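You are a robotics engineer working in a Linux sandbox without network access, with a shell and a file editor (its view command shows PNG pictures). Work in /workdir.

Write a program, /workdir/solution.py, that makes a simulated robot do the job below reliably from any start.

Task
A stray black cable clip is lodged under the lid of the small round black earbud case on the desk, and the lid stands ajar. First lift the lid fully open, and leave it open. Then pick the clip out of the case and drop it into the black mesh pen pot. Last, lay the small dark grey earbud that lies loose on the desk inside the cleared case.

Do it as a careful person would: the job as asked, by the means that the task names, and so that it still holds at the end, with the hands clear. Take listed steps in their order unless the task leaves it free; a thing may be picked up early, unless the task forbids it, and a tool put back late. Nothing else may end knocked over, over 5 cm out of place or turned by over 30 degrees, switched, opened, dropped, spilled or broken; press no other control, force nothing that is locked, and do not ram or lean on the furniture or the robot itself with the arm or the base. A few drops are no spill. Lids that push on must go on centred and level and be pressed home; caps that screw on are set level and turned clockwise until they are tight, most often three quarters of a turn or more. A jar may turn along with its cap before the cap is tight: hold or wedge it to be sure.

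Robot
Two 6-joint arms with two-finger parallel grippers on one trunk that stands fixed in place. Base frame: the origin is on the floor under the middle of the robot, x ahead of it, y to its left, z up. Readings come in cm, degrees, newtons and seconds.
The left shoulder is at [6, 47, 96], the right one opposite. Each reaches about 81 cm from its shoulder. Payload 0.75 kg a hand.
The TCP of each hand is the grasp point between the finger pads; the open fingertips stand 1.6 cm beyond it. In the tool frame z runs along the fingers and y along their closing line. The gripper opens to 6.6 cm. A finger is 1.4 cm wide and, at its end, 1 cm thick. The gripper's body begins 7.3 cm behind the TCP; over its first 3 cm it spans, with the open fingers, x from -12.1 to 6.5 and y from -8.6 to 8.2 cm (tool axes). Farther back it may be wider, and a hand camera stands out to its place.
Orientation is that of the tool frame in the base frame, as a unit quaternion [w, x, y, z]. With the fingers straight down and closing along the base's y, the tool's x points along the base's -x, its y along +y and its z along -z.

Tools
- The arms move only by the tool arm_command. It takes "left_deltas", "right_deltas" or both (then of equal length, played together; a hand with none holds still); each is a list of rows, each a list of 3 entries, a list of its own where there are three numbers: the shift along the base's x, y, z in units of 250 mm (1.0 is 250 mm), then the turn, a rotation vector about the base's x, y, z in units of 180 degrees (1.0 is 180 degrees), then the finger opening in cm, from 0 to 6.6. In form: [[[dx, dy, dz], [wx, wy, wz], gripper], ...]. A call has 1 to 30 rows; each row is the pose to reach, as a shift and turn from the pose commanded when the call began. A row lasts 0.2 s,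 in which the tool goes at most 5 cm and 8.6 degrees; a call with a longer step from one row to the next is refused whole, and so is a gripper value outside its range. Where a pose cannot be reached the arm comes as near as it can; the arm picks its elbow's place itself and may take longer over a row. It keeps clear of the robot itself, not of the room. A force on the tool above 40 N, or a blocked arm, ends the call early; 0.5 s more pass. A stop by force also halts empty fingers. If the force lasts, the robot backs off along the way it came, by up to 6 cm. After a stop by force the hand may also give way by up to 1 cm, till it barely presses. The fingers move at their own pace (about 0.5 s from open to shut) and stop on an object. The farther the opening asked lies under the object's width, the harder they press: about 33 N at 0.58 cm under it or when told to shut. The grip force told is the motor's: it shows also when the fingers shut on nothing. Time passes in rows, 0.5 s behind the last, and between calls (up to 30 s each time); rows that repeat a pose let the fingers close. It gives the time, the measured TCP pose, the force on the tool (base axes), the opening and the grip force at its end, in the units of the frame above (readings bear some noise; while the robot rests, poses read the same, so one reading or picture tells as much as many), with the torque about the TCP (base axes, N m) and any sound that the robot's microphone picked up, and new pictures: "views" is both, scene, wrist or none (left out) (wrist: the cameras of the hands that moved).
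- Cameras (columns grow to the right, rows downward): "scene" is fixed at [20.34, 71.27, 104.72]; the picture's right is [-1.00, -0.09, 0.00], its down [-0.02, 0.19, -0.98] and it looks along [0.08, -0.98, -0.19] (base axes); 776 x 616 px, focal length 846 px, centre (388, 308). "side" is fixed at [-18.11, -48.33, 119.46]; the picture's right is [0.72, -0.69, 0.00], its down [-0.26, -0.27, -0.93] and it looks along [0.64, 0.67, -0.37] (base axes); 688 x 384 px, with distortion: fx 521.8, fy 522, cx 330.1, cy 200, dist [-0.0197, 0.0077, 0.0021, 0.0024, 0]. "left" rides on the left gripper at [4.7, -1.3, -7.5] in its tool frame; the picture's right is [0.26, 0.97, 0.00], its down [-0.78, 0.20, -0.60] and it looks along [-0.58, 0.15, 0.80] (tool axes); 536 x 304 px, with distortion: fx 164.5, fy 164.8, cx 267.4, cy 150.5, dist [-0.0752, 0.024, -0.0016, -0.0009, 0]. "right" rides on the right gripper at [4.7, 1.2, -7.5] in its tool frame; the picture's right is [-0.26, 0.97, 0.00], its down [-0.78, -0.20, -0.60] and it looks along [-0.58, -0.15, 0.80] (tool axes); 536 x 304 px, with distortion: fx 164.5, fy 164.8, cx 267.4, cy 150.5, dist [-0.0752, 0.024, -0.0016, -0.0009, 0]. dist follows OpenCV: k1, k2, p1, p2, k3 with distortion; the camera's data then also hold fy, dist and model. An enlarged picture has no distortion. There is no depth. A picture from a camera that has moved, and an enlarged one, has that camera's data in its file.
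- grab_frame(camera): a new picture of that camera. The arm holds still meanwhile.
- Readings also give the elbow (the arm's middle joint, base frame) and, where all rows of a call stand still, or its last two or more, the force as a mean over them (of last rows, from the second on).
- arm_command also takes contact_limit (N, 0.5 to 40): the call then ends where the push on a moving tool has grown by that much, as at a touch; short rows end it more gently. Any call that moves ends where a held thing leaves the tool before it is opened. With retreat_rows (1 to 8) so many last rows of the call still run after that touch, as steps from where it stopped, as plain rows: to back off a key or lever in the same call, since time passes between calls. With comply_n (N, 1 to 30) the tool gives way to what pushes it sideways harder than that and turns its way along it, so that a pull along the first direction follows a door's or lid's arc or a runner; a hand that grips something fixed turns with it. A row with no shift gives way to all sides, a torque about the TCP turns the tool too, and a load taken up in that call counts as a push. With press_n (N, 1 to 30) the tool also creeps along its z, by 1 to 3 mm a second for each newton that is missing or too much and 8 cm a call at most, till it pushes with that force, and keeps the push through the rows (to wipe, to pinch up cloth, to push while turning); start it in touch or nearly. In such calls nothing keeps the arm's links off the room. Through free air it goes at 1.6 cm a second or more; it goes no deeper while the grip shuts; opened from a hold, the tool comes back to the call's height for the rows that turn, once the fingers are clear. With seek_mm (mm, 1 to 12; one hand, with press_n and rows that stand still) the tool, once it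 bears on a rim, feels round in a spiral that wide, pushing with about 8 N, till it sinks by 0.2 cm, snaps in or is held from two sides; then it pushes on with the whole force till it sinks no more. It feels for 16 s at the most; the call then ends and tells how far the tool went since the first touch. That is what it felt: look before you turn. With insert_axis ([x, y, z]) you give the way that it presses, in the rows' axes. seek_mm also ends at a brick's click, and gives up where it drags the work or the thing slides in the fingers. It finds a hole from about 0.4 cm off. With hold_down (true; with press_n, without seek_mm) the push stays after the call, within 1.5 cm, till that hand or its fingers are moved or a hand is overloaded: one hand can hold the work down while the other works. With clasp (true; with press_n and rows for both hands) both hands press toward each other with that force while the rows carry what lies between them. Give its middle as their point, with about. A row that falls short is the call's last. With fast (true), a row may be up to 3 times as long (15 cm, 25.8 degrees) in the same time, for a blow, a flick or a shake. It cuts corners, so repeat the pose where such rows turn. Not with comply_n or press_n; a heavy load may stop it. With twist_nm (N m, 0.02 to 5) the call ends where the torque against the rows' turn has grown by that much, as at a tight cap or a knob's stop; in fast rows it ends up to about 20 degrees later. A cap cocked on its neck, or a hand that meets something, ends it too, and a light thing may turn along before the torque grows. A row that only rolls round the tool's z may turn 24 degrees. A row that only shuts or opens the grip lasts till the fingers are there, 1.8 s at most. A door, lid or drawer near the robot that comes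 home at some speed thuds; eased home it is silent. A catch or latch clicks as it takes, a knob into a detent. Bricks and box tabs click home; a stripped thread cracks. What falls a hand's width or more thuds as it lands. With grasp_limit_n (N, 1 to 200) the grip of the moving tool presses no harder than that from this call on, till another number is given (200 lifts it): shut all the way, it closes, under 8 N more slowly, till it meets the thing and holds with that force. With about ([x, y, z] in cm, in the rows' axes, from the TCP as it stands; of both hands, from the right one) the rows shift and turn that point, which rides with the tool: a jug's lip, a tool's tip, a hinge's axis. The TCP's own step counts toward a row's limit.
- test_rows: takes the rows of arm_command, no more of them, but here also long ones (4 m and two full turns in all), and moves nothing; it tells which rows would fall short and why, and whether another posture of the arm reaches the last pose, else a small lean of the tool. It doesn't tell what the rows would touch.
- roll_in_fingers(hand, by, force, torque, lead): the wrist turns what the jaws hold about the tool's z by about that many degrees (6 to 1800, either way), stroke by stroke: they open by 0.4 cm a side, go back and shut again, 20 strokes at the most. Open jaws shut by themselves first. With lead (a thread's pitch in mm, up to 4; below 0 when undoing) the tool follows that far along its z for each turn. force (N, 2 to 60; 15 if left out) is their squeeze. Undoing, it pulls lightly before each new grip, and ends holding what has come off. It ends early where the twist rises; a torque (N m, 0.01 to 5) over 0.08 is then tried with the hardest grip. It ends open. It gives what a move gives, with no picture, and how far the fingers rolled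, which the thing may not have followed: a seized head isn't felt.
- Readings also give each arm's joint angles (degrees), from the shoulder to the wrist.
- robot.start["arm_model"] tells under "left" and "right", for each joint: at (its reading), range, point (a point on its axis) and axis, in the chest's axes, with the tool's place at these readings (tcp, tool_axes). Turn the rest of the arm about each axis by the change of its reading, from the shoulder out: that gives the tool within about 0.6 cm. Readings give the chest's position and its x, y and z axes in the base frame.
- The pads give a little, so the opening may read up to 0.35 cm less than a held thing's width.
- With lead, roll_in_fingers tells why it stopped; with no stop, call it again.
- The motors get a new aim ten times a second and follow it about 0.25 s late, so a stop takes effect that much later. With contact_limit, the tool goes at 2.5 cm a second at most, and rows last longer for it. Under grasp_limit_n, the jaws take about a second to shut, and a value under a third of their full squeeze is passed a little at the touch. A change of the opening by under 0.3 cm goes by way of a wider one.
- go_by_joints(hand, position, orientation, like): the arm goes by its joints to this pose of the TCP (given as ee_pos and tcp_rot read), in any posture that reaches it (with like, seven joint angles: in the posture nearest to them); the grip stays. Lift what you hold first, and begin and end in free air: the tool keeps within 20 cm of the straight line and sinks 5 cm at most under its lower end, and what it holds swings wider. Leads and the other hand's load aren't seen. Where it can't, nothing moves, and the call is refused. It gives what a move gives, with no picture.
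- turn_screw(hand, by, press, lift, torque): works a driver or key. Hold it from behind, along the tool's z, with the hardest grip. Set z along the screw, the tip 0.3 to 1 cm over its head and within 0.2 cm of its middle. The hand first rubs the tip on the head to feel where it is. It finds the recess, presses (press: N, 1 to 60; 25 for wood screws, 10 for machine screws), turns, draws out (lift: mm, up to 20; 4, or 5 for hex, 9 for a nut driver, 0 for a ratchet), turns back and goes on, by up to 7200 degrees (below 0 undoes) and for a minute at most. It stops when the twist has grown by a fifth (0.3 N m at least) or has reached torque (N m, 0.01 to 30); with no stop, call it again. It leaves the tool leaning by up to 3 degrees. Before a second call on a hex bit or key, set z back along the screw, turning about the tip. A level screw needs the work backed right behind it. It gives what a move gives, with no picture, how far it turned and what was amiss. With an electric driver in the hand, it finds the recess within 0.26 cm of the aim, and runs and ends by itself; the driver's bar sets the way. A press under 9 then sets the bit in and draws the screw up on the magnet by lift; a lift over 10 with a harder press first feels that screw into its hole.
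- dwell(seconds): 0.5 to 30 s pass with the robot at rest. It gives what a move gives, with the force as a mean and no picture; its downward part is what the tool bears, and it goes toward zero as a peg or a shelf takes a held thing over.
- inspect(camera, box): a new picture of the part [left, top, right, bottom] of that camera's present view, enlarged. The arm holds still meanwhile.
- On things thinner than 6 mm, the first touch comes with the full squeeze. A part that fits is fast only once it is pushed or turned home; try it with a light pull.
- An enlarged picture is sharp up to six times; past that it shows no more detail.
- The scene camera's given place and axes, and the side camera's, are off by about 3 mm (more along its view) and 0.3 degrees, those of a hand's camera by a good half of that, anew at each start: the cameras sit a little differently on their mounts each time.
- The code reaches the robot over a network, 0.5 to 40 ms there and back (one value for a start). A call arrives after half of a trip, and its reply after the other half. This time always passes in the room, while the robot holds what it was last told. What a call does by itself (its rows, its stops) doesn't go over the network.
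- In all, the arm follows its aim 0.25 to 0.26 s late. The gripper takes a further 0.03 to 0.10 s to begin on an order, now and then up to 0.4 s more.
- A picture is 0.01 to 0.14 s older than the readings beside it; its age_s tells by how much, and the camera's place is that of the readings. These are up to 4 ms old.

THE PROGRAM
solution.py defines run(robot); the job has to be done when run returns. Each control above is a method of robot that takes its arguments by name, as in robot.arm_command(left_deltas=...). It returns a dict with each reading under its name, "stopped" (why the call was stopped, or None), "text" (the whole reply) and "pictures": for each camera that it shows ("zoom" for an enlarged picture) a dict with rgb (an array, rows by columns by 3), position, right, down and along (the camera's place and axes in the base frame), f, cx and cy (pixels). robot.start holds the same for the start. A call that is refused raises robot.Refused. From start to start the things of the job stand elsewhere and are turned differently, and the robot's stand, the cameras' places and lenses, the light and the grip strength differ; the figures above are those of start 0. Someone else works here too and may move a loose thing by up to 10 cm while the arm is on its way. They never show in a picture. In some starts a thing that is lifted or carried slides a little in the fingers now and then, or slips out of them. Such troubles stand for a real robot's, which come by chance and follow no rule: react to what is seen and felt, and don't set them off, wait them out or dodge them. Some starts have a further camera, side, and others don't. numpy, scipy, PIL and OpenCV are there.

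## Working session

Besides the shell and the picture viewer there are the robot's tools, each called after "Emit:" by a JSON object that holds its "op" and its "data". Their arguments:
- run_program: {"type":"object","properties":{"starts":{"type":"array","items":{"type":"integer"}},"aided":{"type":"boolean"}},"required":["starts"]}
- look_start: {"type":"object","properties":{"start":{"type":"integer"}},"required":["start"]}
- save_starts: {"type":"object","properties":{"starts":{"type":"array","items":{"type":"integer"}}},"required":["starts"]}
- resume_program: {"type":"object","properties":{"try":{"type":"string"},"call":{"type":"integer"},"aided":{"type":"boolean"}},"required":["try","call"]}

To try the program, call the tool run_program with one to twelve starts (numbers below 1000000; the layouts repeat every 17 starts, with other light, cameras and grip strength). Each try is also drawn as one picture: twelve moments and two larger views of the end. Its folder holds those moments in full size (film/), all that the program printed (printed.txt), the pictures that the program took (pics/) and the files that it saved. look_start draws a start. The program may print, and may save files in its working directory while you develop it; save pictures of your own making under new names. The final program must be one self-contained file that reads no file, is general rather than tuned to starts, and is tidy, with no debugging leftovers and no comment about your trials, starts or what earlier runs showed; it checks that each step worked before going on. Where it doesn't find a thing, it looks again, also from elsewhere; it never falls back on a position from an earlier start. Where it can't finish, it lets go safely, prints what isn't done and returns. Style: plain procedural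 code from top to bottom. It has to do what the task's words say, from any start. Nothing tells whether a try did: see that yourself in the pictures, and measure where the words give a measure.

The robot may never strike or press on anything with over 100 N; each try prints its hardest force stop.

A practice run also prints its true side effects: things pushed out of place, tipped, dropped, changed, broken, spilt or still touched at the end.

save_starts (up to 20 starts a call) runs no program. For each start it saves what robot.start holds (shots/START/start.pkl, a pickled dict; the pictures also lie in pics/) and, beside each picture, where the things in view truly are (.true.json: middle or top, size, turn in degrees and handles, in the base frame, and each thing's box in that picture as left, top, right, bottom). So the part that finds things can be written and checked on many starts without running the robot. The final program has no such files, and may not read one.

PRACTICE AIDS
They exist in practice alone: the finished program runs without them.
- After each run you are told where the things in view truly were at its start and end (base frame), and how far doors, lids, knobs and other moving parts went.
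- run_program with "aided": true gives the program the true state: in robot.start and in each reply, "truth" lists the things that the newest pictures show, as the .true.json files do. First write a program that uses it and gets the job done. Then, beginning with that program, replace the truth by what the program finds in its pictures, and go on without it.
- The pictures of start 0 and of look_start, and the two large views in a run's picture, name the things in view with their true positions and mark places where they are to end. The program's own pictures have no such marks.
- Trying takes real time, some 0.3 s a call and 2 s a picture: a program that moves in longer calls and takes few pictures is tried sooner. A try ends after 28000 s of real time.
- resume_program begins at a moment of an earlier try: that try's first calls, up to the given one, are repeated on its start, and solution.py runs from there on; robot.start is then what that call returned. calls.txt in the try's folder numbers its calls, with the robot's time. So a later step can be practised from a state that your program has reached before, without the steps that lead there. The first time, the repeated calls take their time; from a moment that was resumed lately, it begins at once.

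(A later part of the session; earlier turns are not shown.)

```bash
cd /workdir; sed -n 1,420p main.py
```

```text
"""Lift the earbud case's lid, drop the stray clip into the pen pot, lay the earbud in the case.

Lengths are in cm. A pose is (the point between the fingertips, the tool's rotation matrix).
The hand's camera finds each thing by its outline. Every such measurement also corrects the
model of the arm, whose readings are some degrees off (an iterated Kalman filter).
"""
from contextlib import suppress
from itertools import product
from types import SimpleNamespace

import cv2
import numpy as np
from scipy.spatial.transform import Rotation

DEG = np.pi / 180
UP = np.array([0.0, 0.0, 1.0])
DOWNWARD = np.diag([-1.0, 1.0, -1.0])

# The workplace and the shapes of the things.
DESK, DESK_FRONT, SHELF_SETBACK = 75.3, (22, 34), 37.5
SEARCH_PLACES = ((40, 10), (52, 8), (32, 4), (42, -12), (44, 28), (54, 20), (31, 24), (54, -8))
CASE_FLOOR = DESK + 0.8
CASE_RADIUS, CASE_HEIGHT = 3.49, 1.24
HINGE = np.array([3.4, 0.0, 1.3])
LID_PROFILE = ((3.48, 0), (3.29, 0.68), (2.9, 0.98), (2, 1.38), (1, 1.56), (0, 1.64))
LID_OPEN = 100 * DEG
POT_RADIUS, POT_HEIGHT = 4.08, 9.8
HOLLOW = {"case": (2.65, 0.8, CASE_HEIGHT), "pot": (3.35, 0.4, POT_HEIGHT)}  # clear radius, floor, mouth
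SIZE = {"clip": (1.1, 3.0, 0.6), "earbud": (1.6, 2.0, 0.7)}

# The arm and the hand. A finger's section is (distance from its tip, x from, x to, y from, y to).
MOVING_JOINTS = [0, 1, 3, 4, 5, 6]
SAG_PER_CM = np.array([0, 0.029, 0.016, 0.05, 0.038, 0]) * DEG
DEAD_BAND = np.array([0.18, 0.4, 0.2, 0.12, 0.14, 0.19]) * DEG
NEGLIGIBLE = np.array([0.1, 0.08, 0.18, 0.25, 0.25, 0.4]) * DEG
TIP, WRIST = 1.6, 21.6
FINGER = np.array([(0, -0.52, 0.52, -0.03, 0.04), (2.5, -1.44, 0.97, 0.2, 1.25),
                   (4.7, -2.5, 1.6, 0.4, 2.3), (6.1, -3.4, 2.5, 0.5, 2.5), (8.6, -2.9, 1.8, 0.5, 2.5)])

# Where the filter's state keeps what. A thing is (x, y, z, yaw, tilt of it or its lid, swell of its outline).
OFFSETS, SHIFT, LEAN, MOUNT = slice(0, 6), slice(6, 9), slice(9, 12), slice(12, 15)
SLOT = {name: slice(15 + 6 * i, 21 + 6 * i) for i, name in enumerate(("case", "pot", "earbud", "clip"))}
UNKNOWN = np.array([5, 5, 0.02, 1, 0.4, 0.015])

# The cost from which on a pose is too cramped or too far off to try.
HOPELESS = 16

job = SimpleNamespace()


# ---------------------------------------------------------------- geometry

def turn(vector):
    return cv2.Rodrigues(np.array(vector, float))[0]


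def turn_of(matrix):
    return cv2.Rodrigues(matrix)[0].ravel()


def aim(yaw, pitch, side=0.0):
    """The tool's rotation: fingers down, tipped forward by pitch and sideways by side, then turned."""
    return turn([0, 0, yaw]) @ turn([side, 0, 0]) @ turn([0, -pitch, 0]) @ DOWNWARD


def backed(pose, distance):
    return pose[0] - distance * pose[1][:, 2], pose[1]


def lathe(profile, count=48):
    angles = np.linspace(0, 2 * np.pi, count, endpoint=False)
    return np.vstack([np.c_[r * np.cos(angles), r * np.sin(angles), np.full(count, h)] for r, h in profile])


def pebble(half, roundness):
    """A box with rounded edges, as points on its surface."""
    ball = lathe([(np.cos(a), np.sin(a)) for a in np.linspace(-1.5, 1.5, 11)], 40)
    return np.sign(ball) * np.abs(ball) ** roundness * half


def block(*spans, gap=1.5):
    return np.array(list(product(*(np.linspace(a, b, int((b - a) / gap) + 2) for a, b in spans))))


RIM = lathe([(CASE_RADIUS, CASE_HEIGHT)])
LID = lathe(LID_PROFILE) - [HINGE[0], 0, 0]
POT = [lathe([(4.02, 0), (4.02, 1.1)]), lathe([(3.9, 9.13), (POT_RADIUS, 9.3), (POT_RADIUS, 9.6), (3.9, POT_HEIGHT)])]
EARBUD = pebble([0.89, 1.09, 0.42], 0.61) + [0, 0, 0.4]
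CLIP = pebble([0.55, 1.5, 0.3], 0.25)


def solids(name, thing):
    """The convex parts of a thing, as points in the base frame."""
    tilt = turn([0, thing[4], 0])
    if name == "case":
        parts = [RIM, HINGE + LID @ tilt.T]
    elif name == "clip":
        rolled = CLIP @ tilt.T
        parts = [rolled - rolled[:, 2].min() * UP]
    else:
        parts = POT if name == "pot" else [EARBUD]
    return [thing[:3] + part @ turn(thing[3] * UP).T for part in parts]


def fingers(opening, stations):
    """Both fingers' corners at these distances from their tips, in the tool frame."""
    sections = zip(stations, *(np.interp(stations, FINGER[:, 0], column) for column in FINGER.T[1:]))
    one = np.array([(x, y + opening / 2, -s) for s, *ends in sections for x in ends[:2] for y in ends[2:]])
    return [one, one * [1, -1, 1]]


def where(name):
    return job.belief[SLOT[name]].copy()


# ---------------------------------------------------------------- the arm's model

def forward(angles, belief=None):
    """Pose and Jacobian at these joint readings: as read, or as they truly are by a belief."""
    if belief is not None:
        place, axes, jacobian = forward(angles + belief[OFFSETS])
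        lean = turn(belief[LEAN])
        return job.shoulder + lean @ (place - job.shoulder) + belief[SHIFT], lean @ axes, jacobian
    axes, shift, points, directions = np.eye(3), np.zeros(3), [], []
    for point, axis, angle in zip(job.points, job.axes, angles - job.rest):
        points.append(axes @ point + shift)
        directions.append(axes @ axis)
        axes = axes @ turn(axis * angle)
        shift = points[-1] - axes @ point
    place, directions = axes @ job.rest_pose[0] + shift, np.array(directions)
    return place, axes @ job.rest_pose[1], np.c_[np.cross(directions, place - np.array(points)), directions].T


def inverse(pose, angles, belief=None):
    """The joint readings near these that give the pose, or None."""
    for _ in range(40):
        place, axes, jacobian = forward(angles, belief)
        error = np.r_[pose[0] - place, turn_of(pose[1] @ axes.T)]
        if np.abs(error * [1, 1, 1, 20, 20, 20]).max() < 0.003:
            return angles
        step = np.linalg.lstsq(jacobian, error, rcond=None)[0]
        angles = angles + step * min(1, 0.4 / np.abs(step).max())
    return None


def comfortable(angles):
    """Whether the joints keep off their limits and the wrist off its stretched position."""
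    return angles is not None and angles[4] > 15 * DEG and np.all(
        (angles > job.limits[:, 0] + 5 * DEG) & (angles < job.limits[:, 1] - 5 * DEG))


def posture(pose):
    angles = inverse(pose, job.rest, job.belief)
    if angles is not None and angles[4] < 0:
        angles = inverse(pose, angles * [1, 1, 1, 1, -1, 1] + [0, 0, 0, np.pi, 0, np.pi], job.belief)
    return None if angles is None else (angles + np.pi) % (2 * np.pi) - np.pi


def stretch(pose):
    return np.linalg.norm(backed(pose, WRIST)[0] - job.shoulder)


def pose_now():
    return forward(job.angles, job.belief)[:2]


def pose_read(reply, hand):
    axes = Rotation.from_quat(np.roll(reply[hand + "_tcp_rot"], -1)).as_matrix()
    return np.array(reply[hand + "_ee_pos"]) + TIP * axes[:, 2], axes


def camera_read(picture):
    axes = Rotation.from_matrix(np.c_[picture["right"], picture["down"], picture["along"]]).as_matrix()
    return np.array(picture["position"]), axes


def note(reply):
    """Take over the joint readings, refined by the finer reading of the hand's place."""
    angles = np.radians(reply[job.hand + "_joint angles"])[MOVING_JOINTS]
    place, _, jacobian = forward(angles)
    job.angles = angles + np.linalg.pinv(jacobian[:3]) @ (pose_read(reply, job.hand)[0] - place)
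    job.opening = reply[job.hand + "_opening"]


def take_arm(hand):
    """Work with this arm from now on, knowing nothing yet of its errors or of the things."""
    start = job.robot.start
    model, chest, frame = start["arm_model"][hand], np.array(start["chest position"]), np.array(start["chest axes"])
    job.hand, job.grip, job.known, job.missed = hand, 6.6, set(), []
    job.rest, job.limits = np.radians(model["at"])[MOVING_JOINTS], np.radians(model["range"])[MOVING_JOINTS]
    job.points = np.array(model["point"])[MOVING_JOINTS] @ frame + chest
    job.axes = np.array(model["axis"])[MOVING_JOINTS] @ frame
    job.axes /= np.linalg.norm(job.axes, axis=1)[:, None]
    job.shoulder = job.points[1]
    axes = Rotation.from_matrix((np.array(model["tool_axes"]) @ frame).T).as_matrix()
    job.rest_pose = np.array(model["tcp"]) @ frame + chest + TIP * axes[:, 2], axes
    lens, view = camera_read(start["pictures"][hand])
    job.lens, job.view, job.optics = axes.T @ (lens - job.rest_pose[0]), axes.T @ view, start["pictures"][hand]
    job.body = np.vstack([block((-3, 2.4), (-8.2, 8.2), (-11.6, -8.6)), block((-12, -3), (-2.4, 2.4), (-15.5, -10.6)),
                          block((2.5, 6.6), job.lens[1] + np.array([-1.3, 1.3]), (-11, -8.5)),
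                          block((-3.3, 3.3), (-3.3, 3.3), (-25, -12), gap=2.5)])

    job.belief = np.zeros(SLOT["clip"].stop)
    job.belief[MOUNT] = -0.35, 0, -0.05
    job.belief[SLOT["case"]][4] = 25 * DEG
    spread = np.diag(np.r_[np.array([1, 1, 1.5, 3.5, 3.5, 3.5]) * DEG, [1] * 3, [1 * DEG] * 3, [0.18] * 3,
                           np.tile(UNKNOWN, len(SLOT))] ** 2)
    slope = slopes(lambda belief: forward(job.rest, belief)[0], job.belief, range(MOUNT.start))
    job.spread = np.linalg.inv(np.linalg.inv(spread) + slope.T @ slope / 0.4 ** 2)
    job.slack = np.zeros(6)
    note(job.robot.dwell(seconds=0.5))
    job.seen_at = job.angles


# ---------------------------------------------------------------- moving

def row(start, pose, grip):
    """One row of arm_command, which moves the TCP rather than the fingertips."""
    shift = backed(pose, TIP)[0] - backed(start, TIP)[0]
    return [(shift / 25).tolist(), (turn_of(pose[1] @ start[1].T) / np.pi).tolist(), float(grip)]


def command(rows, **options):
    reply = job.robot.arm_command(**{job.hand + "_deltas": rows}, **options)
    note(reply)
    return reply


def softness(angles):
    """How far each joint sags under the hand's weight, and its dead band to either side."""
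    _, axes, jacobian = forward(angles)
    sag = SAG_PER_CM * (jacobian[2] + np.cross(jacobian[3:].T, -14 * axes[:, 2])[:, 2])
    return sag, DEAD_BAND + np.abs(sag) / 2


def commanded(angles, slack):
    """The pose to ask for so that the joints come to these readings; slack is -1 to 1 in the dead band."""
    sag, band = softness(angles)
    return forward(angles + sag + slack * band)


def follow(route):
    """Run along joint readings. A joint that turns back is first led through its dead band."""
    route = route + route[-1:]
    for first in range(0, len(route), 30):
        start, rows = commanded(job.angles, job.slack), []
        slack, anchor, taut_from, way = job.slack, job.angles, job.angles, np.zeros(6)
        for angles in route[first:first + 30]:
            moving = np.abs(angles - anchor) > NEGLIGIBLE
            new_way = np.where(moving, np.sign(angles - anchor), way)
            taut_from = np.where(new_way != way, anchor + (0.12 * new_way - 3 * way) * DEG, taut_from)
            anchor, way = np.where(moving, angles, anchor), new_way
            slack = np.where(way != 0, way * np.maximum(way * slack, 0.8), slack)
            rows.append(row(start, commanded(angles, slack), job.grip))
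        reply = command(rows)
        slack = np.clip(slack + (angles - job.angles) / softness(angles)[1], -1, 1)
        job.slack = np.where(way * (job.angles - taut_from) > 0, way, slack)
        if reply["stopped"]:
            return False
    return True


def eased(count):
    """Shares of a way that start and end slowly; no step is longer than 1 / count."""
    return (1 - np.cos(np.linspace(0, np.pi, int(count * np.pi / 2) + 2)[1:])) / 2


def trace(angles, poses):
    """Joint readings that lead on from these through the poses, or None."""
    route = [angles]
    for pose in poses:
        route.append(inverse(pose, route[-1], job.belief))
        if route[-1] is None:
            return None
    return route[1:]


def straight(angles, goal, pace=2.0):
    place, axes, _ = forward(angles, job.belief)
    shift, spin = goal[0] - place, turn_of(goal[1] @ axes.T)
    shares = eased(max(np.linalg.norm(shift) / pace, np.linalg.norm(spin) / (4 * DEG)))
    return trace(angles, [(place + share * shift, turn(share * spin) @ axes) for share in shares])


def swing(start, end):
    """Joint readings that change evenly from one posture to another."""
    poses = [forward(angles) for angles in np.linspace(start, end, 9)]
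    count = 8 * max(max(np.linalg.norm(a[0] - b[0]) / 2.2, np.linalg.norm(turn_of(a[1] @ b[1].T)) / (4.5 * DEG))
                    for a, b in zip(poses, poses[1:]))
    return [start + share * (end - start) for share in eased(count)]


def move(goal, pace=2.0):
    route = straight(job.angles, goal, pace)
    return route is not None and follow(route)


def set_grip(opening, force=200):
    job.grip = opening
    command([[[0, 0, 0], [0, 0, 0], float(opening)]] * 3, grasp_limit_n=force)


def park(hand):
    """Take an idle hand aside, in front of its own shoulder."""
    here = pose_read(job.robot.dwell(seconds=0.5), hand)
    shift = np.array([24, 40 if hand == "left" else -40, DESK + 32]) - here[0]
    rows = [row(here, (here[0] + share * shift, here[1]), 6.6) for share in eased(np.linalg.norm(shift) / 4)]
    job.robot.arm_command(**{hand + "_deltas": rows})


# ---------------------------------------------------------------- keeping clear

def clearance(pose, opening, touching=()):
    """The hand's least distance from anything; the fingers may touch what is named."""
    tips = np.vstack(fingers(opening, np.arange(0, 8.7, 0.6)))
    tips = np.vstack([tips, (tips + np.roll(tips, 2, axis=0)) / 2])
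    points = pose[0] + np.vstack([tips, job.body]) @ pose[1].T
    x, y, z = points.T
    gaps = {"desk": z - DESK, "shelf": np.maximum(job.front + SHELF_SETBACK - x, 83 - z),
            "stand": np.maximum(x - 20.5, z - 83.5), "laptop": np.maximum(41 - y, np.minimum(z - DESK - 2, 50 - x))}
    if "pot" in job.known:
        off = np.hypot(*(points[:, :2] - where("pot")[:2]).T) - POT_RADIUS
        gaps["pot"] = np.maximum(off, z - DESK - POT_HEIGHT)
        gaps["pot wall"] = np.maximum(np.abs(off + 0.2) - 0.2, z - DESK - POT_HEIGHT)
    if "case" in job.known:
        case = where("case")
        local = (points - case[:3]) @ turn(case[3] * UP)
        off = np.hypot(*local.T[:2]) - CASE_RADIUS
        gaps["case"] = np.maximum(off, local[:, 2] - CASE_HEIGHT)
        gaps["rim"] = np.maximum(np.abs(off + 0.2) - 0.2, local[:, 2] - CASE_HEIGHT)
        local = (local - HINGE) @ turn([0, case[4], 0]) + [HINGE[0], 0, 0]
        dome = np.linalg.norm(local + 5.06 * UP, axis=1) - 6.7
        gaps["lid"] = np.maximum.reduce([np.hypot(*local.T[:2]) - CASE_RADIUS, -local[:, 2], dome])
    return min(gap[len(tips) if name in touching else 0:].min() for name, gap in gaps.items())


def times_missed(pose):
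    """How often an approach much like this one has been broken off."""
    return sum(np.linalg.norm(pose[0] - place) < 1.5 and np.linalg.norm(turn_of(pose[1] @ axes.T)) < 20 * DEG
               for place, axes in job.missed)


def choose(options, touching=(), room=1.5):
    """Of (cost, poses, opening, ...), the one that best keeps clear and in easy reach, or None."""
    costs = [cost + max(0, max(map(stretch, poses)) - 54) ** 2 / 6 + 1.5 * times_missed(poses[-1])
             for cost, poses, *_ in options]
    best, least = None, HOPELESS
    for index in np.argsort(costs):
        if costs[index] >= least:
            break
        poses, opening = options[index][1:3]
        gap = min(clearance(pose, opening, touching) for pose in poses)
        cost = costs[index] + 8 * max(0, 1 - gap / room) ** 2
        if gap > 0.15 and cost < least and all(comfortable(posture(pose)) for pose in poses):
            best, least = (cost, *options[index][1:]), cost
    return best


def raised(pose, level):
    way = UP - pose[1][:, 2]
    return pose[0] + way / way[2] * max(0, DESK + level - pose[0][2]), pose[1]


def travel(goal, lowest=0):
    """Go to a pose through free air, by the lowest way that keeps clear."""
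    opening = max(job.grip, job.opening)
    wanted = min(2, clearance(pose_now(), opening) - 0.1, clearance(goal, opening) - 0.1)
    best, widest = None, min(wanted, 0.5) - 0.01
    for level in np.unique(np.maximum(lowest, (0, 6, 10, 14, 18, 23))):
        rise, over = straight(job.angles, raised(pose_now(), level)), posture(raised(goal, level))
        sink = straight(over, goal) if comfortable(over) else None
        if rise and sink:
            route = rise + swing(rise[-1], over) + sink
            gap = min(clearance(forward(angles, job.belief), opening) for angles in route)
            if gap > widest:
                best, widest = route, gap
            if gap >= wanted:
                break
    return best is not None and follow(best) and pot_stayed()


# ---------------------------------------------------------------- seeing

def camera(angles, belief):
    place, axes, _ = forward(angles, belief)
    return place + axes @ (job.lens + belief[MOUNT]), axes @ job.view


def pixels(picture, points):
    """Where points in the camera's frame show in a picture."""
    flat = points[..., :2] / np.maximum(points[..., 2:], 0.5)
    if picture.get("dist") is not None:
        square = np.sum(flat ** 2, axis=-1, keepdims=True)
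        flat = flat * (1 + picture["dist"][0] * square + picture["dist"][1] * square ** 2)
    return flat * [picture["f"], picture.get("fy") or picture["f"]] + [picture["cx"], picture["cy"]]


def woodness(colour):
    """How much warmer than grey a colour is: the desk is, the things and the fingers are not."""
    return (colour[..., 0] - colour[..., 2]) / (colour.sum(axis=-1) + 15)


def seen_fingers(opening, stations, belief):
    return [(part - job.lens - belief[MOUNT]) @ job.view for part in fingers(opening, stations)]


def unhidden(picture):
    """1 where the fingers leave a picture free, else 0."""
    free = np.ones(picture["rgb"].shape[:2], np.uint8)
    for stations in ((0, 4), (4, 6.1, 7)):
        for part in seen_fingers(job.opening, stations, job.belief):
            cv2.fillConvexPoly(free, cv2.convexHull(pixels(picture, part).astype(np.int32)), 0)
    return (cv2.distanceTransform(free, cv2.DIST_L2, 3) > picture["f"] / 100).astype(np.float32)


def photograph(points=None, margin=0.0):
    """A picture from the hand: all of its view, or enlarged round these points in its frame."""
    if points is None:
        picture = dict(job.robot.grab_frame(camera=job.hand)["pictures"][job.hand])
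    else:
```

```bash
cd /workdir; sed -n 420,760p main.py
```

```text
    else:
        spots, size = pixels(job.optics, points), np.array(job.optics["rgb"].shape[1::-1])
        half = np.ptp(spots, axis=0) / 2 + margin * job.optics["f"] / points[:, 2].mean()
        half = size * np.clip(max(half / size), 1 / 12, 1 / 2)
        middle = np.clip((spots.min(axis=0) + spots.max(axis=0)) / 2, half, size - half)
        box = np.r_[middle - half, middle + half].round().astype(int).tolist()
        picture = dict(job.robot.inspect(camera=job.hand, box=box)["pictures"]["zoom"])
    lens, view = camera_read(picture)
    axes = view @ job.view.T
    angles = inverse((lens - axes @ job.lens, axes), job.angles)
    picture["angles"] = job.angles if angles is None else angles
    picture["colour"] = cv2.GaussianBlur(picture["rgb"].astype(np.float32), (0, 0), 0.8)
    picture["free"] = unhidden(picture)

    moved = np.abs(picture["angles"] - job.seen_at).sum()
    drift = np.r_[[(0.2 * DEG) ** 2] * 6, [0.08 ** 2] * 3, np.zeros(len(job.belief) - 9)]
    job.spread, job.seen_at = job.spread + np.diag(drift * (moved + 0.03)), picture["angles"]
    return picture


def sample(image, spots, outside=0.0):
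    spots = spots.astype(np.float32)
    return cv2.remap(image, spots, None, cv2.INTER_LINEAR, borderMode=cv2.BORDER_CONSTANT, borderValue=outside)


def outline(picture, parts, count):
    """Points on the silhouette of convex parts in the camera's frame.

    Gives for each the indices of the two corners that it lies between, its share of the way from
    one to the other, its pixel and the outward normal there.
    """
    hulls, first = [], 0
    for part in parts:
        spots = pixels(picture, part)
        corners = cv2.convexHull(spots.astype(np.float32), returnPoints=False)[:, 0]
        sides = np.roll(spots[corners], -1, axis=0) - spots[corners]
        lengths = np.linalg.norm(sides, axis=1) + 1e-9
        hulls.append((corners + first, spots[corners], sides, lengths, sides[:, ::-1] * [1, -1] / lengths[:, None]))
        first += len(part)
    found = []
    for corners, spots, sides, lengths, normals in hulls:
        ends, along = np.cumsum(lengths), (np.arange(count) + 0.5) / count * lengths.sum()
        side = np.searchsorted(ends, along)
        share = 1 - (ends[side] - along) / lengths[side]
        at = spots[side] + share[:, None] * sides[side]
        keep = np.ones(count, bool)
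        for other in hulls:
            if other[0] is not corners:
                keep &= np.sum((at[:, None] - other[1]) * other[4], axis=2).max(axis=1) > 0
        pairs = np.c_[corners[side], np.roll(corners, -1)[side]]
        found.append([values[keep] for values in (pairs, share, at, normals[side])])
    return [np.concatenate(values) for values in zip(*found)]


def variants(name, coarse):
    """The (yaw, tilt) that a thing may have, each with a small handicap for being unexpected."""
    yaw, tilt = where(name)[3:5]
    if name == "pot":
        return [(0, 0, 0)]
    if name == "case":
        turns = (0, -45, 45) if coarse else range(-180, 180, 15)
        return [(yaw + by * DEG, lid, 0.06 * (by != 0) + 0.0003 * abs(by) + 0.05 * (lid != tilt))
                for by in turns for lid in {tilt, 25 * DEG, 50 * DEG, 75 * DEG, LID_OPEN}]
    return [(yaw + by * DEG, roll * DEG, 0.05 * np.sin(by * DEG) * (name in job.known))
            for by in range(0, 180, 45 if coarse else 15) for roll in ((0, 90) if name == "clip" else (0,))]


def matches(name, picture, centres, span, step, shapes):
    """Try a thing's outline on a grid round each centre; gives (score, thing), the best first."""
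    lens, view = camera(picture["angles"], job.belief)
    shifts = block((-span, span), (-span, span), (0, 0), gap=step)[::2]
    wood, light = woodness(picture["colour"]), picture["colour"].sum(axis=2)
    glare = np.clip(light / np.percentile(light[wood >= np.percentile(wood, 70)], 80) - 1.3, -1, 0.25)
    wood = np.where(picture["free"] > 0, np.maximum(wood, glare), np.nan).astype(np.float32)
    found = []
    for centre in centres:
        middle = (centre + (0.4 if name in SIZE else 3) * UP - lens) @ view
        spots = pixels(picture, middle + shifts @ view)
        if middle[2] < 5 or not sample(picture["free"], spots[None]).any():
            continue
        moves, best = (spots - pixels(picture, middle))[:, None], (-np.inf, None)
        for yaw, tilt, handicap in shapes:
            thing = np.r_[centre, yaw, tilt, 0]
            _, _, at, normals = outline(picture, [(part - lens) @ view for part in solids(name, thing)], 32)
            reach = normals * max(1.5, 0.8 * step * picture["f"] / middle[2])
            contrast = sample(wood, at + moves + reach, np.nan) - sample(wood, at + moves - reach, np.nan)
            scores = np.nansum(np.clip(contrast / 0.12, -0.5, 1) - 0.35, axis=1) / 32 - handicap
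            if scores.max() > best[0]:
                best = scores.max(), thing + np.r_[shifts[scores.argmax()], 0, 0, 0]
        found.append(best)
    return sorted(found, key=lambda match: -match[0])


def edges(picture, at, normals, reach):
    """The step from grey to wood along each normal: its pixel, and whether there is a sharp one."""
    steps, window = np.arange(-reach - 4, reach + 5), np.arange(-3, 4)
    spots = at[:, None] + steps[:, None] * normals[:, None]
    colour = sum(sample(picture["colour"], spots + k * normals[:, None, ::-1] * [1, -1]) for k in (-1, 0, 1)) / 3
    middles = np.arange(4, len(steps) - 4)
    rises = woodness(colour)[:, middles[:, None] + window] @ (np.sign(window) / 3)
    rises *= sample(picture["free"], spots)[:, middles[:, None] + window].min(axis=2) > 0.99
    best = np.argmax(rises * (1 - 0.3 * (steps[middles] / reach) ** 2), axis=1)
    rays = np.arange(len(at))
    warmth = colour[rays[:, None], middles[best][:, None] + window] @ [1, 0, -1]
    share = np.clip((warmth - warmth[:, :1]) / np.maximum(warmth[:, -1:] - warmth[:, :1], 1), 0, 1)
    return at + (steps[middles[best]] + 3.5 - share.sum(axis=1))[:, None] * normals, rises[rays, best] > 0.04


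def slopes(function, belief, indices):
    value = function(belief)
    slope = np.zeros((len(value), len(belief)))
    for index in indices:
        slope[:, index] = (function(belief + 1e-4 * (np.arange(len(belief)) == index)) - value) / 1e-4
    return slope


def weigh(gaps, indices, weights, start, mean, spread):
    """The belief that best suits both these gaps and a prior: (belief, its spread, the misfit)."""
    trust, belief = np.linalg.inv(spread), start
    for _ in range(3):
        slope = slopes(gaps, belief, indices)
        information = trust + slope.T @ (weights[:, None] * slope)
        belief = belief - np.linalg.solve(information, slope.T @ (weights * gaps(belief)) + trust @ (belief - mean))
    misfit = weights @ gaps(belief) ** 2 + (belief - mean) @ trust @ (belief - mean)
    return belief, np.linalg.inv(information), misfit


def fit(picture, shape, indices, mean, spread, reaches, count=60, rough=0.025):
    """Fit the parts that shape(belief) gives, with their swell, to the picture's edges."""
    result = SimpleNamespace(belief=mean, quality=0.0)
    for reach in reaches:
        parts, _ = shape(result.belief)
        pairs, share, at, normals = outline(picture, parts, count)
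        scale = np.vstack(parts)[pairs[:, 0], 2] / picture["f"]
        spots, sharp = edges(picture, at, normals, int(np.clip(reach / scale.mean(), 3, 60)))
        if sharp.sum() < 10:
            return SimpleNamespace(quality=0.0)

        def gaps(belief):
            parts, swell = shape(belief)
            ends = np.vstack(parts)[pairs]
            model = pixels(picture, ends[:, 0] + share[:, None] * (ends[:, 1] - ends[:, 0]))
            return np.sum((model - spots) * normals, axis=1) * scale + swell

        noise = np.hypot(rough, 0.5 * scale)
        weights = sharp / (2 * noise) ** 2 / (1 + (gaps(result.belief) / np.maximum(noise, reach / 3)) ** 2)
        result.belief, result.spread, result.misfit = weigh(gaps, indices, weights, result.belief, mean, spread)
    shown = sample(picture["free"], at[None])[0] > 0.99
    result.quality = np.sum(sharp & (np.abs(gaps(result.belief)) < 2.5 * noise)) / max(shown.sum(), 0.5 * len(at))
    result.gaps, result.weights = gaps, weights
    return result


def loosened(name, doubt):
    """The spread with what was known of a thing forgotten."""
    spread, slot = job.spread.copy(), SLOT[name]
    spread[slot, :], spread[:, slot] = 0, 0
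    spread[slot, slot] = np.diag(doubt ** 2)
    return spread


def in_view(name, thing, share=0.4):
    """The thing's points that the camera can see, in its frame; none unless a part shows by this share."""
    (lens, view), free = camera(job.angles, job.belief), unhidden(job.optics)
    parts = [(part - lens) @ view for part in solids(name, thing)]
    shown = [(part[:, 2] > 3) & (sample(free, pixels(job.optics, part)[None])[0] > 0.99) for part in parts]
    return np.vstack(parts)[np.concatenate(shown) & (max(map(np.mean, shown)) >= share)]


def measure(name, guess, span):
    """Look closely for a thing near a guess. If it is there, update the belief and say so."""
    slot, points = SLOT[name], in_view(name, guess)
    if len(points) == 0:
        return False
    picture = photograph(points, span + 1.5 * (name == "case"))
    step = 0.15 if name in SIZE else 0.3
    found = matches(name, picture, [guess[:3]], span, step, variants(name, False))
    if not found:
        return False

    def shape(belief):
        lens, view = camera(picture["angles"], belief)
        return [(part - lens) @ view for part in solids(name, belief[slot])], belief[slot][5]

    indices, mean = np.r_[:MOUNT.stop, slot], job.belief.copy()
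    mean[slot] = found[0][1]
    reaches = np.array([3, 2, 1.2, 0.7, 0.5, 0.5]) * step
    result = fit(picture, shape, indices, mean, loosened(name, UNKNOWN), reaches, rough=0.06 if name == "pot" else 0.025)
    if result.quality < 0.45 or result.misfit > 60:
        return False
    belief, spread, misfit = weigh(result.gaps, indices, result.weights, result.belief, job.belief, job.spread)
    stayed = name in job.known and misfit < result.misfit + 25
    if result.quality < (0.82 if name in SIZE else 0.45 if stayed else 0.65):
        return False
    job.belief, job.spread = (belief, spread) if stayed else (result.belief, result.spread)
    job.known.add(name)
    return True


def measure_fingers():
    """Find how the camera sits on its mount from where it sees the fingertips."""
    picture = photograph(np.vstack(seen_fingers(job.opening, (0, 2), job.belief)), 0.6)
    picture["free"][:] = 0
    for part in seen_fingers(job.opening, (0, 0.2), job.belief):
        cv2.circle(picture["free"], pixels(picture, part.mean(axis=0)).astype(int).tolist(), int(picture["f"] / 8), 1, -1)
    result = fit(picture, lambda belief: (seen_fingers(job.opening, (0, 2.5), belief), 0), np.r_[MOUNT],
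                 job.belief, job.spread, (0.5, 0.4, 0.25, 0.15, 0.1, 0.1), 100)
    if result.quality > 0.45:
        job.belief, job.spread = result.belief, result.spread
    return result.quality > 0.45


def search(names):
    """Search all that the hand's camera sees of the desk; gives the names still missing."""
    picture = photograph()
    centres = block((job.front + 2, job.front + SHELF_SETBACK - 2), (-26, 42), (DESK, DESK), gap=6)[::2]
    missing = []
    for name in names:
        found = matches(name, picture, centres, 3, 0.3 if name in SIZE else 0.6, variants(name, True))
        guesses = []
        for score, thing in found:
            taken = guesses + [where(other) for other in job.known - {name, "clip"}]
            if score > 0.05 and all(np.linalg.norm(thing[:2] - other[:2]) > 2 for other in taken):
                guesses.append(thing)
        if not any(measure(name, guess, 1.2) for guess in guesses[:4]):
            missing.append(name)
    return missing


def look(name):
    """Check on a thing from where the hand is: where it was last, or else anywhere in view."""
    return measure(name, where(name), 1.2) or not search([name])


def look_at(target, distance, yaw=-15, pitch=10, lowest=0):
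    """Point the fingers at a place from this far off, as nearly in this direction as is possible."""
    best = choose([(abs(y - yaw) / 30 + abs(p - pitch) / 15, [backed((target, aim(y * DEG, p * DEG)), distance)], job.grip)
                   for y, p in product(range(-90, 91, 15), range(-10, 71, 10))], room=3)
    return best is not None and travel(best[1][0], lowest)


def look_down(lens):
    """Hold the camera at this place so that it sees straight down."""
    ways = [aim(yaw * DEG, pitch * DEG) for yaw, pitch in product(range(-180, 180, 20), range(-68, 0, 10))]
    best = choose([(np.linalg.norm(turn_of(axes @ DOWNWARD)) / 2, [(lens - axes @ job.lens, axes)], job.grip)
                   for axes in ways], room=3)
    return best is not None and travel(best[1][0])


def find(*names):
    """Search the desk from one place after another, aslant and then from above. Says whether all were found."""
    last = where(names[0])[:2] if where(names[0])[2] else np.array([40, 8])
    places = sorted(SEARCH_PLACES, key=lambda place: np.linalg.norm(place - last))
    missing = search(names)
    for from_above, (x, y) in product((False, True), places):
        if not missing:
            break
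        place = np.array([x, y, DESK])
        if look_down(place + 27 * UP) if from_above else look_at(place, 25, lowest=14):
            missing = search(missing)
    return not missing


def need(*names):
    if not find(*names):
        raise RuntimeError("could not find the " + " or the ".join(names))


def bareness(picture, spot, radius):
    """The share of a round place on the desk that a picture shows as bare wood."""
    lens, view = camera(picture["angles"], job.belief) if "angles" in picture else camera_read(picture)
    points = (spot + lathe([(share * radius, 0.3) for share in (0.3, 0.7, 1)]) - lens) @ view
    colour = sample(cv2.blur(picture["rgb"].astype(np.float32), (3, 3)), pixels(picture, points)[None])[0]
    return np.mean((woodness(colour) > 0.09) & (colour[:, 0] > 40) & (points[:, 2] > 3))


def pot_stayed():
    """Whether no camera sees bare desk where the pen pot stood. Else it is found anew, lest it be knocked over."""
    if "pot" not in job.known:
        return True
    fixed = {"scene", "side"} & set(job.robot.start["pictures"])
    pictures = [photograph()] + [job.robot.grab_frame(camera=name)["pictures"][name] for name in fixed]
    if max(bareness(picture, where("pot")[:3], 2.2) for picture in pictures) < 0.75:
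        return True
    job.known.remove("pot")
    need("pot")
    return False


def measure_desk():
    """Find the desk's front edge, and with it how much room there is before the shelf."""
    if not look_at(np.array([26, 25, DESK]), 24, -15, 0):
        return
    picture = photograph()
    lens, view = camera(picture["angles"], job.belief)
    x, y = np.meshgrid(np.arange(*DESK_FRONT, 0.25), np.arange(14, 36))
    wood = woodness(sample(picture["colour"], pixels(picture, (np.dstack([x, y, 0 * x + DESK]) - lens) @ view), np.nan))
    rises = np.median(np.nan_to_num(wood[:, 4:] - wood[:, :-4]), axis=0)
    if rises.max() > 0.05:
        job.front = x[0, rises.argmax() + 2]


def survey():
    """Find the things, and learn the arm's errors by looking at them from several sides."""
    need("pot", "case", "earbud")
    for name, *way in (("pot", 26, -15, 10), ("case", 24, -60, 30), ("case", 12, -45, 0), ("case", 18, 30, 30),
                       ("case", 13, 0, 40)):
        if look_at(where(name)[:3], *way):
            if not look(name):
                need(name)
            for other in sorted(job.known - {name}):
                measure(other, where(other), 1.2)
            measure_fingers()
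    measure_desk()


def spot_in(holder, name):
    """Look for a small thing on the floor of the case or the pot, which is smooth but for what lies on it."""
    (radius, bottom, mouth), (width, length, height) = HOLLOW[holder], SIZE[name]
    middle, (lens, view) = where(holder)[:3], camera(job.angles, job.belief)
    picture = photograph((middle + lathe([(radius, bottom)]) - lens) @ view, 1)
    x, y = np.meshgrid(*[np.linspace(-3.6, 3.6, 181)] * 2)
    points = middle + np.dstack([x, y, 0 * x + bottom])
    entries = points + (lens - points) * (mouth - bottom) / (lens[2] - DESK - bottom) - middle
    spots = pixels(picture, (points - lens) @ view)
    floor = np.maximum(np.hypot(x, y), np.hypot(entries[..., 0], entries[..., 1])) < radius
    floor &= sample(picture["free"], spots) > 0.99
    if floor.sum() < 3000:
        return False
    light = cv2.GaussianBlur(sample(picture["colour"], spots).mean(axis=2), (0, 0), 1)
    slope = (np.gradient(light, 0.04, axis=1) + 1j * np.gradient(light, 0.04, axis=0)) / (np.median(light[floor]) + 8)
    steep = floor * np.maximum(np.abs(slope) - 2.5 * np.percentile(np.abs(slope[floor]), 30), 0)
    yaw = np.angle(np.sum(steep ** 2 * np.exp(2j * np.angle(slope)))) / 2
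    across, along = x * np.cos(yaw) + y * np.sin(yaw), y * np.cos(yaw) - x * np.sin(yaw)
    footprint = 1.0 * (np.abs(across) < width / 2 + 0.3) * (np.abs(along) < length / 2 + 0.3)
    response = cv2.filter2D(np.minimum(steep, 1), -1, footprint / footprint.sum(), borderType=cv2.BORDER_CONSTANT)
    best = np.unravel_index(response.argmax(), response.shape)
    job.response = response[best]
    if response[best] < 0.12:
        return False
    near = np.hypot(x - x[best], y - y[best]) < length / 2 + 0.5
```

```bash
cd /workdir; sed -n 760,1070p main.py
```

```text
    near = np.hypot(x - x[best], y - y[best]) < length / 2 + 0.5
    top = np.average(points[near], axis=0, weights=steep[near] ** 2)
    top += (lens - top) * height / (lens[2] - top[2])
    job.belief[SLOT[name]] = top[0], top[1], DESK + bottom, yaw, 0, 0
    job.spread = loosened(name, UNKNOWN)
    return True


def check_case():
    """Look into the case from in front of it."""
    for _ in range(3):
        case = where("case")
        if not (look_at(case[:3] + UP, 10, case[3] / DEG - 15, 10) and look("case")):
            need("case")
        elif not shifted("case", case, 2):
            return
    raise RuntimeError("there is no good view into the case")


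def shifted(name, before, limit):
    return np.linalg.norm(where(name)[:2] - before[:2]) > limit


def still_there(name):
    """Look at a thing once more; say whether it is where it was."""
    before, case = where(name), where("case")
    if name in SIZE and before[2] > DESK + 0.4:
        seen = look("case") and not shifted("case", case, 0.6) and spot_in("case", name)
    else:
        seen = look(name)
    turned = abs(np.sin(where(name)[3] - before[3])) > 0.3 and name != "pot"
    return seen and not turned and not shifted(name, before, 0.8)


# ---------------------------------------------------------------- the lid

def lid_arc(yaw, pitch, angles):
    """Poses with the leading corner of the shut fingers under the lid at these angles of it."""
    case = where("case")
    axes, under = aim(case[3] + yaw, pitch), [-HINGE[0] - 2.3 * np.cos(yaw), -2.3 * np.sin(yaw), 0]
    points = [case[:3] + turn(case[3] * UP) @ (HINGE + turn([0, angle, 0]) @ under) for angle in angles]
    return [(point + FINGER[0, 2] * axes[:, 0], axes) for point in points]


def lid_path(yaw, pitch, shares):
    """Poses over and in front of the lid's gap, and then along its arc to a little past fully open."""
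    first = max(where("case")[4] - 11 * DEG, 12 * DEG)
    arc = lid_arc(yaw, pitch, first + (LID_OPEN + 15 * DEG - first) * np.r_[0, shares])
    front = arc[0][0] - 2.6 * turn((where("case")[3] + yaw) * UP)[:, 0]
    return [(front + 4.5 * UP, arc[0][1]), (front + UP, arc[0][1]), (front, arc[0][1])] + arc


def push_lid():
    """Slip the shut fingers under the lid and lead it open."""
    best = choose([((yaw / 20) ** 2 + (54 - pitch) / 10, lid_path(yaw * DEG, pitch * DEG, (0.25, 0.5, 0.75, 1)), 0,
                    yaw * DEG, pitch * DEG) for yaw, pitch in product(range(-60, 61, 10), (54, 48, 42))],
                  touching=("lid", "case", "rim"))
    if best is None:
        raise RuntimeError("there is no room to reach under the lid")
    set_grip(0)
    if not (travel(best[1][0]) and still_there("case")):
        job.missed.append(best[1][-1])
        return
    path = lid_path(*best[3:], eased(12))
    if move(path[1]) and move(path[2], 0.5) and move(path[3], 0.7):
        job.belief[SLOT["case"]][4] = LID_OPEN
        for part in (path[4:-5], path[-5:]):
            route = trace(job.angles, part)
            if route is None or not follow(route):
                break
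    move(backed(pose_now(), 5), 1)
    set_grip(6.6)


def open_lid():
    for _ in range(6):
        if where("case")[4] > LID_OPEN - 2.5 * DEG:
            return
        push_lid()
        check_case()
    raise RuntimeError("the lid would not stay open")


# ---------------------------------------------------------------- picking and placing

def grip_pose(place, yaw, pitch, side, opening):
    """The pose whose fingertips all but touch the support round a small thing at this place."""
    axes = aim(yaw, pitch, side)
    tip = place - 0.5 * np.clip(pitch / (35 * DEG), -1, 1) * axes[:, 0]
    tip[2] = place[2] + 0.08 - (np.vstack(fingers(opening, [0])) @ axes.T)[:, 2].min()
    return tip, axes


def choose_grip(place, ways):
    """Of (cost, yaw, pitch, side, opening), the best way for the fingers to come down to a place."""
    touching = ("desk", "case") if place[2] > DESK + 0.4 else ("desk",)
    options = []
    for cost, *way in ways:
        pose = grip_pose(place, *way)
        cost += abs(turn_of(pose[1] @ DOWNWARD)[2]) / 3
        options.append((cost, [backed(pose, back) for back in (7, 3.5, 1.5, 0)], way[3], way))
    return choose(options, touching, 1.2)


def plan_pick(name):
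    """The best grip on a small thing: upright, and square to its longer sides, as far as there is room."""
    thing, ways = where(name), []
    points = solids(name, thing)[0]
    for by in range(0, 360, 15):
        yaw = thing[3] + by * DEG
        width = np.ptp(points @ aim(yaw, 0)[:, 1])
        cost = 2 * abs(np.sin(2 * by * DEG)) + 2 * (width - SIZE[name][0])
        ways += [(cost + (pitch / 25) ** 2 + abs(side) / 5, yaw, pitch * DEG, side * DEG, width + 1.25)
                 for pitch, side in product(range(-48, 49, 8), (0, -7, 7))]
    return choose_grip(thing[:3], ways)


def come_down(target, unmoved):
    """Approach the pose that target() gives along the fingers, checking twice on the way."""
    planned = target()
    if (travel(backed(target(), 7)) and unmoved() and move(backed(target(), 3.5), 1) and unmoved()
            and all(move(backed(target(), back), 0.5) for back in (1.8, 0.9, 0.35, 0))):
        return True
    job.missed.append(planned)
    return False


def withdraw():
    if pose_now()[0][2] < DESK + 4:
        move(backed(pose_now(), 3.5), 0.7)


def holding():
    return job.grip == 0 and job.opening > 0.3


def pick(name):
    """Take a small thing and lift it. Says whether the fingers hold it."""
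    best = plan_pick(name)
    if best is None:
        raise RuntimeError("there is no room to grip the " + name)
    yaw, job.pitch, side, opening = best[3]
    skew, job.taken_from = yaw - where(name)[3], where(name)[:3]
    set_grip(opening)

    def target():
        thing = where(name)
        return grip_pose(thing[:3], yaw + np.arcsin(np.sin(2 * (thing[3] + skew - yaw))) / 2, job.pitch, side, opening)

    if come_down(target, lambda: still_there(name)):
        set_grip(0, 15)
        if not 0.3 < job.opening < opening - 0.8:
            set_grip(opening)
    withdraw()
    return holding()


def lay(place, unmoved):
    """Set what the fingers hold down at place(), the way up that it lay, and let go."""
    opening = job.opening + 0.9
    best = choose_grip(place(), [((by / 10) ** 2, yaw * DEG, job.pitch + by * DEG, 0, opening)
                                 for yaw, by in product(range(-180, 180, 15), (0, -8, 8, -16, 16, -24, 24))])
    if best is None:
        raise RuntimeError("there is no room to set down what is held")
    lift = (0.05 + 0.8 * abs(np.sin(best[3][1] - job.pitch))) * UP
    if come_down(lambda: grip_pose(place() + lift, *best[3]), lambda: holding() and unmoved()) and holding():
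        set_grip(opening)
    withdraw()


def drop_in_pot():
    """Carry the clip into the pot's mouth and let go. Says whether it was let go there."""
    pot = where("pot")
    if not (look_at(pot[:3] + POT_HEIGHT * UP, 10, -30, 10) and holding()):
        return False
    if not look("pot"):
        need("pot")
    if shifted("pot", pot, 2):
        return False
    opening, inward = job.opening + 1, (job.shoulder - pot[:3]) * [1, 1, 0]

    def target(yaw, pitch, depth, near):
        mouth = where("pot")[:3] + (POT_HEIGHT - depth) * UP + near * inward / np.linalg.norm(inward)
        return mouth, aim(yaw * DEG, pitch * DEG)

    best = choose([(abs(way[0] + 30) / 60 + way[1] / 25 + (2 - way[2]) + 1.5 * way[3],
                    [backed(target(*way), back) for back in (6, 3, 0)], opening, way)
                   for way in product(range(-90, 91, 15), range(0, 81, 10), (2, 0.5, -1), (0, 1.3))], ("pot",), 1.2)
    if best is None:
        raise RuntimeError("the pen pot is out of reach")
    if not (travel(best[1][0]) and holding() and still_there("pot")):
        job.missed.append(best[1][-1])
        return False
    let_go = move(backed(target(*best[3]), 2), 1) and move(target(*best[3]), 0.7) and holding()
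    if let_go:
        set_grip(opening)
    move(backed(target(*best[3]), 8))
    return let_go and still_there("pot")


def locate(name):
    """Find a small thing that is not in the fingers: in the open case, or else on the desk."""
    set_grip(6.6)
    check_case()
    job.known.discard(name)
    if where("case")[4] > 60 * DEG and spot_in("case", name):
        return True
    job.belief[SLOT[name]][2] = DESK
    return find(name)


# ---------------------------------------------------------------- the job

def barred():
    """Whether the earbud will be much harder to reach once the lid is open."""
    case, costs = where("case"), []
    for state in (np.r_[case[:3] + turn(case[3] * UP)[:, 0], case[3], LID_OPEN, 0], case):
        job.belief[SLOT["case"]] = state
        costs.append((plan_pick("earbud") or [HOPELESS])[0])
    return costs[0] > max(7, costs[1] + 2)


def bare_spot():
    """A bare place on the desk beside the case."""
    case = where("case")
    look_at(case[:3], 18, case[3] / DEG - 15)
    picture, options = photograph(), []
    for distance, angle in product((8.5, 11), range(-150, 151, 20)):
        spot = case[:3] + distance * turn((case[3] + angle * DEG) * UP)[:, 0]
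        crowding = 11 - np.linalg.norm(spot - where("pot")[:3])
        if abs(angle) > 60 and spot[0] > job.front + 6 and crowding < 0:
            options.append((np.linalg.norm(spot - where("earbud")[:3]) - 100 * bareness(picture, spot, 3), *spot))
    if not options:
        raise RuntimeError("there is no bare place beside the case")
    return np.array(min(options)[1:])


def make_way():
    """Lay the earbud aside first if the open lid would bar the way to it."""
    for _ in range(5):
        if not barred():
            return
        spot = bare_spot()
        if pick("earbud"):
            for _ in range(3):
                if holding():
                    lay(lambda: spot, lambda: True)
            job.belief[SLOT["earbud"]][:2] = spot[:2]
        if holding() or not locate("earbud"):
            raise RuntimeError("the earbud could not be laid aside")


def seen_in_pot():
    set_grip(6.6)
    return look_down(where("pot")[:3] + (POT_HEIGHT + 14) * UP) and look("pot") and spot_in("pot", "clip")


def remove_clip():
    taken = let_go = False
    for _ in range(20):
        if holding():
            taken, let_go = True, drop_in_pot()
        elif taken and seen_in_pot():
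            return
        elif locate("clip"):
            pick("clip")
        elif let_go:
            return
        else:
            raise RuntimeError("could not find the clip")
    raise RuntimeError("the clip could not be brought into the pen pot")


def stow_earbud():
    for _ in range(10):
        if holding() or pick("earbud"):
            lay(lambda: np.r_[where("case")[:2], CASE_FLOOR], lambda: still_there("case"))
        if not holding():
            if not locate("earbud"):
                raise RuntimeError("could not find the earbud")
            if where("earbud")[2] > DESK + 0.4 and not shifted("earbud", where("case"), 1.2):
                return
    raise RuntimeError("the earbud could not be laid in the case")


def retire():
    """Put back whatever is still held, and take the hand up and clear."""
    if holding():
        with suppress(RuntimeError):
            lay(lambda: job.taken_from, lambda: True)
    if holding():
        set_grip(job.opening + 1)
    move(raised(pose_now(), 18))


def run(robot):
    job.robot, job.front = robot, 25
    undone = ["open the lid", "drop the clip into the pen pot", "lay the earbud in the case", "leave the lid open"]
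    take_arm("left")
    try:
        park("right")
        survey()
        make_way()
        for step in (open_lid, remove_clip, stow_earbud, open_lid):
            step()
            undone.pop(0)
    except (RuntimeError, robot.Refused) as trouble:
        print(f"Stopped: {trouble}. Not done: {'; '.join(undone)}.")
    with suppress(robot.Refused):
        retire()
```

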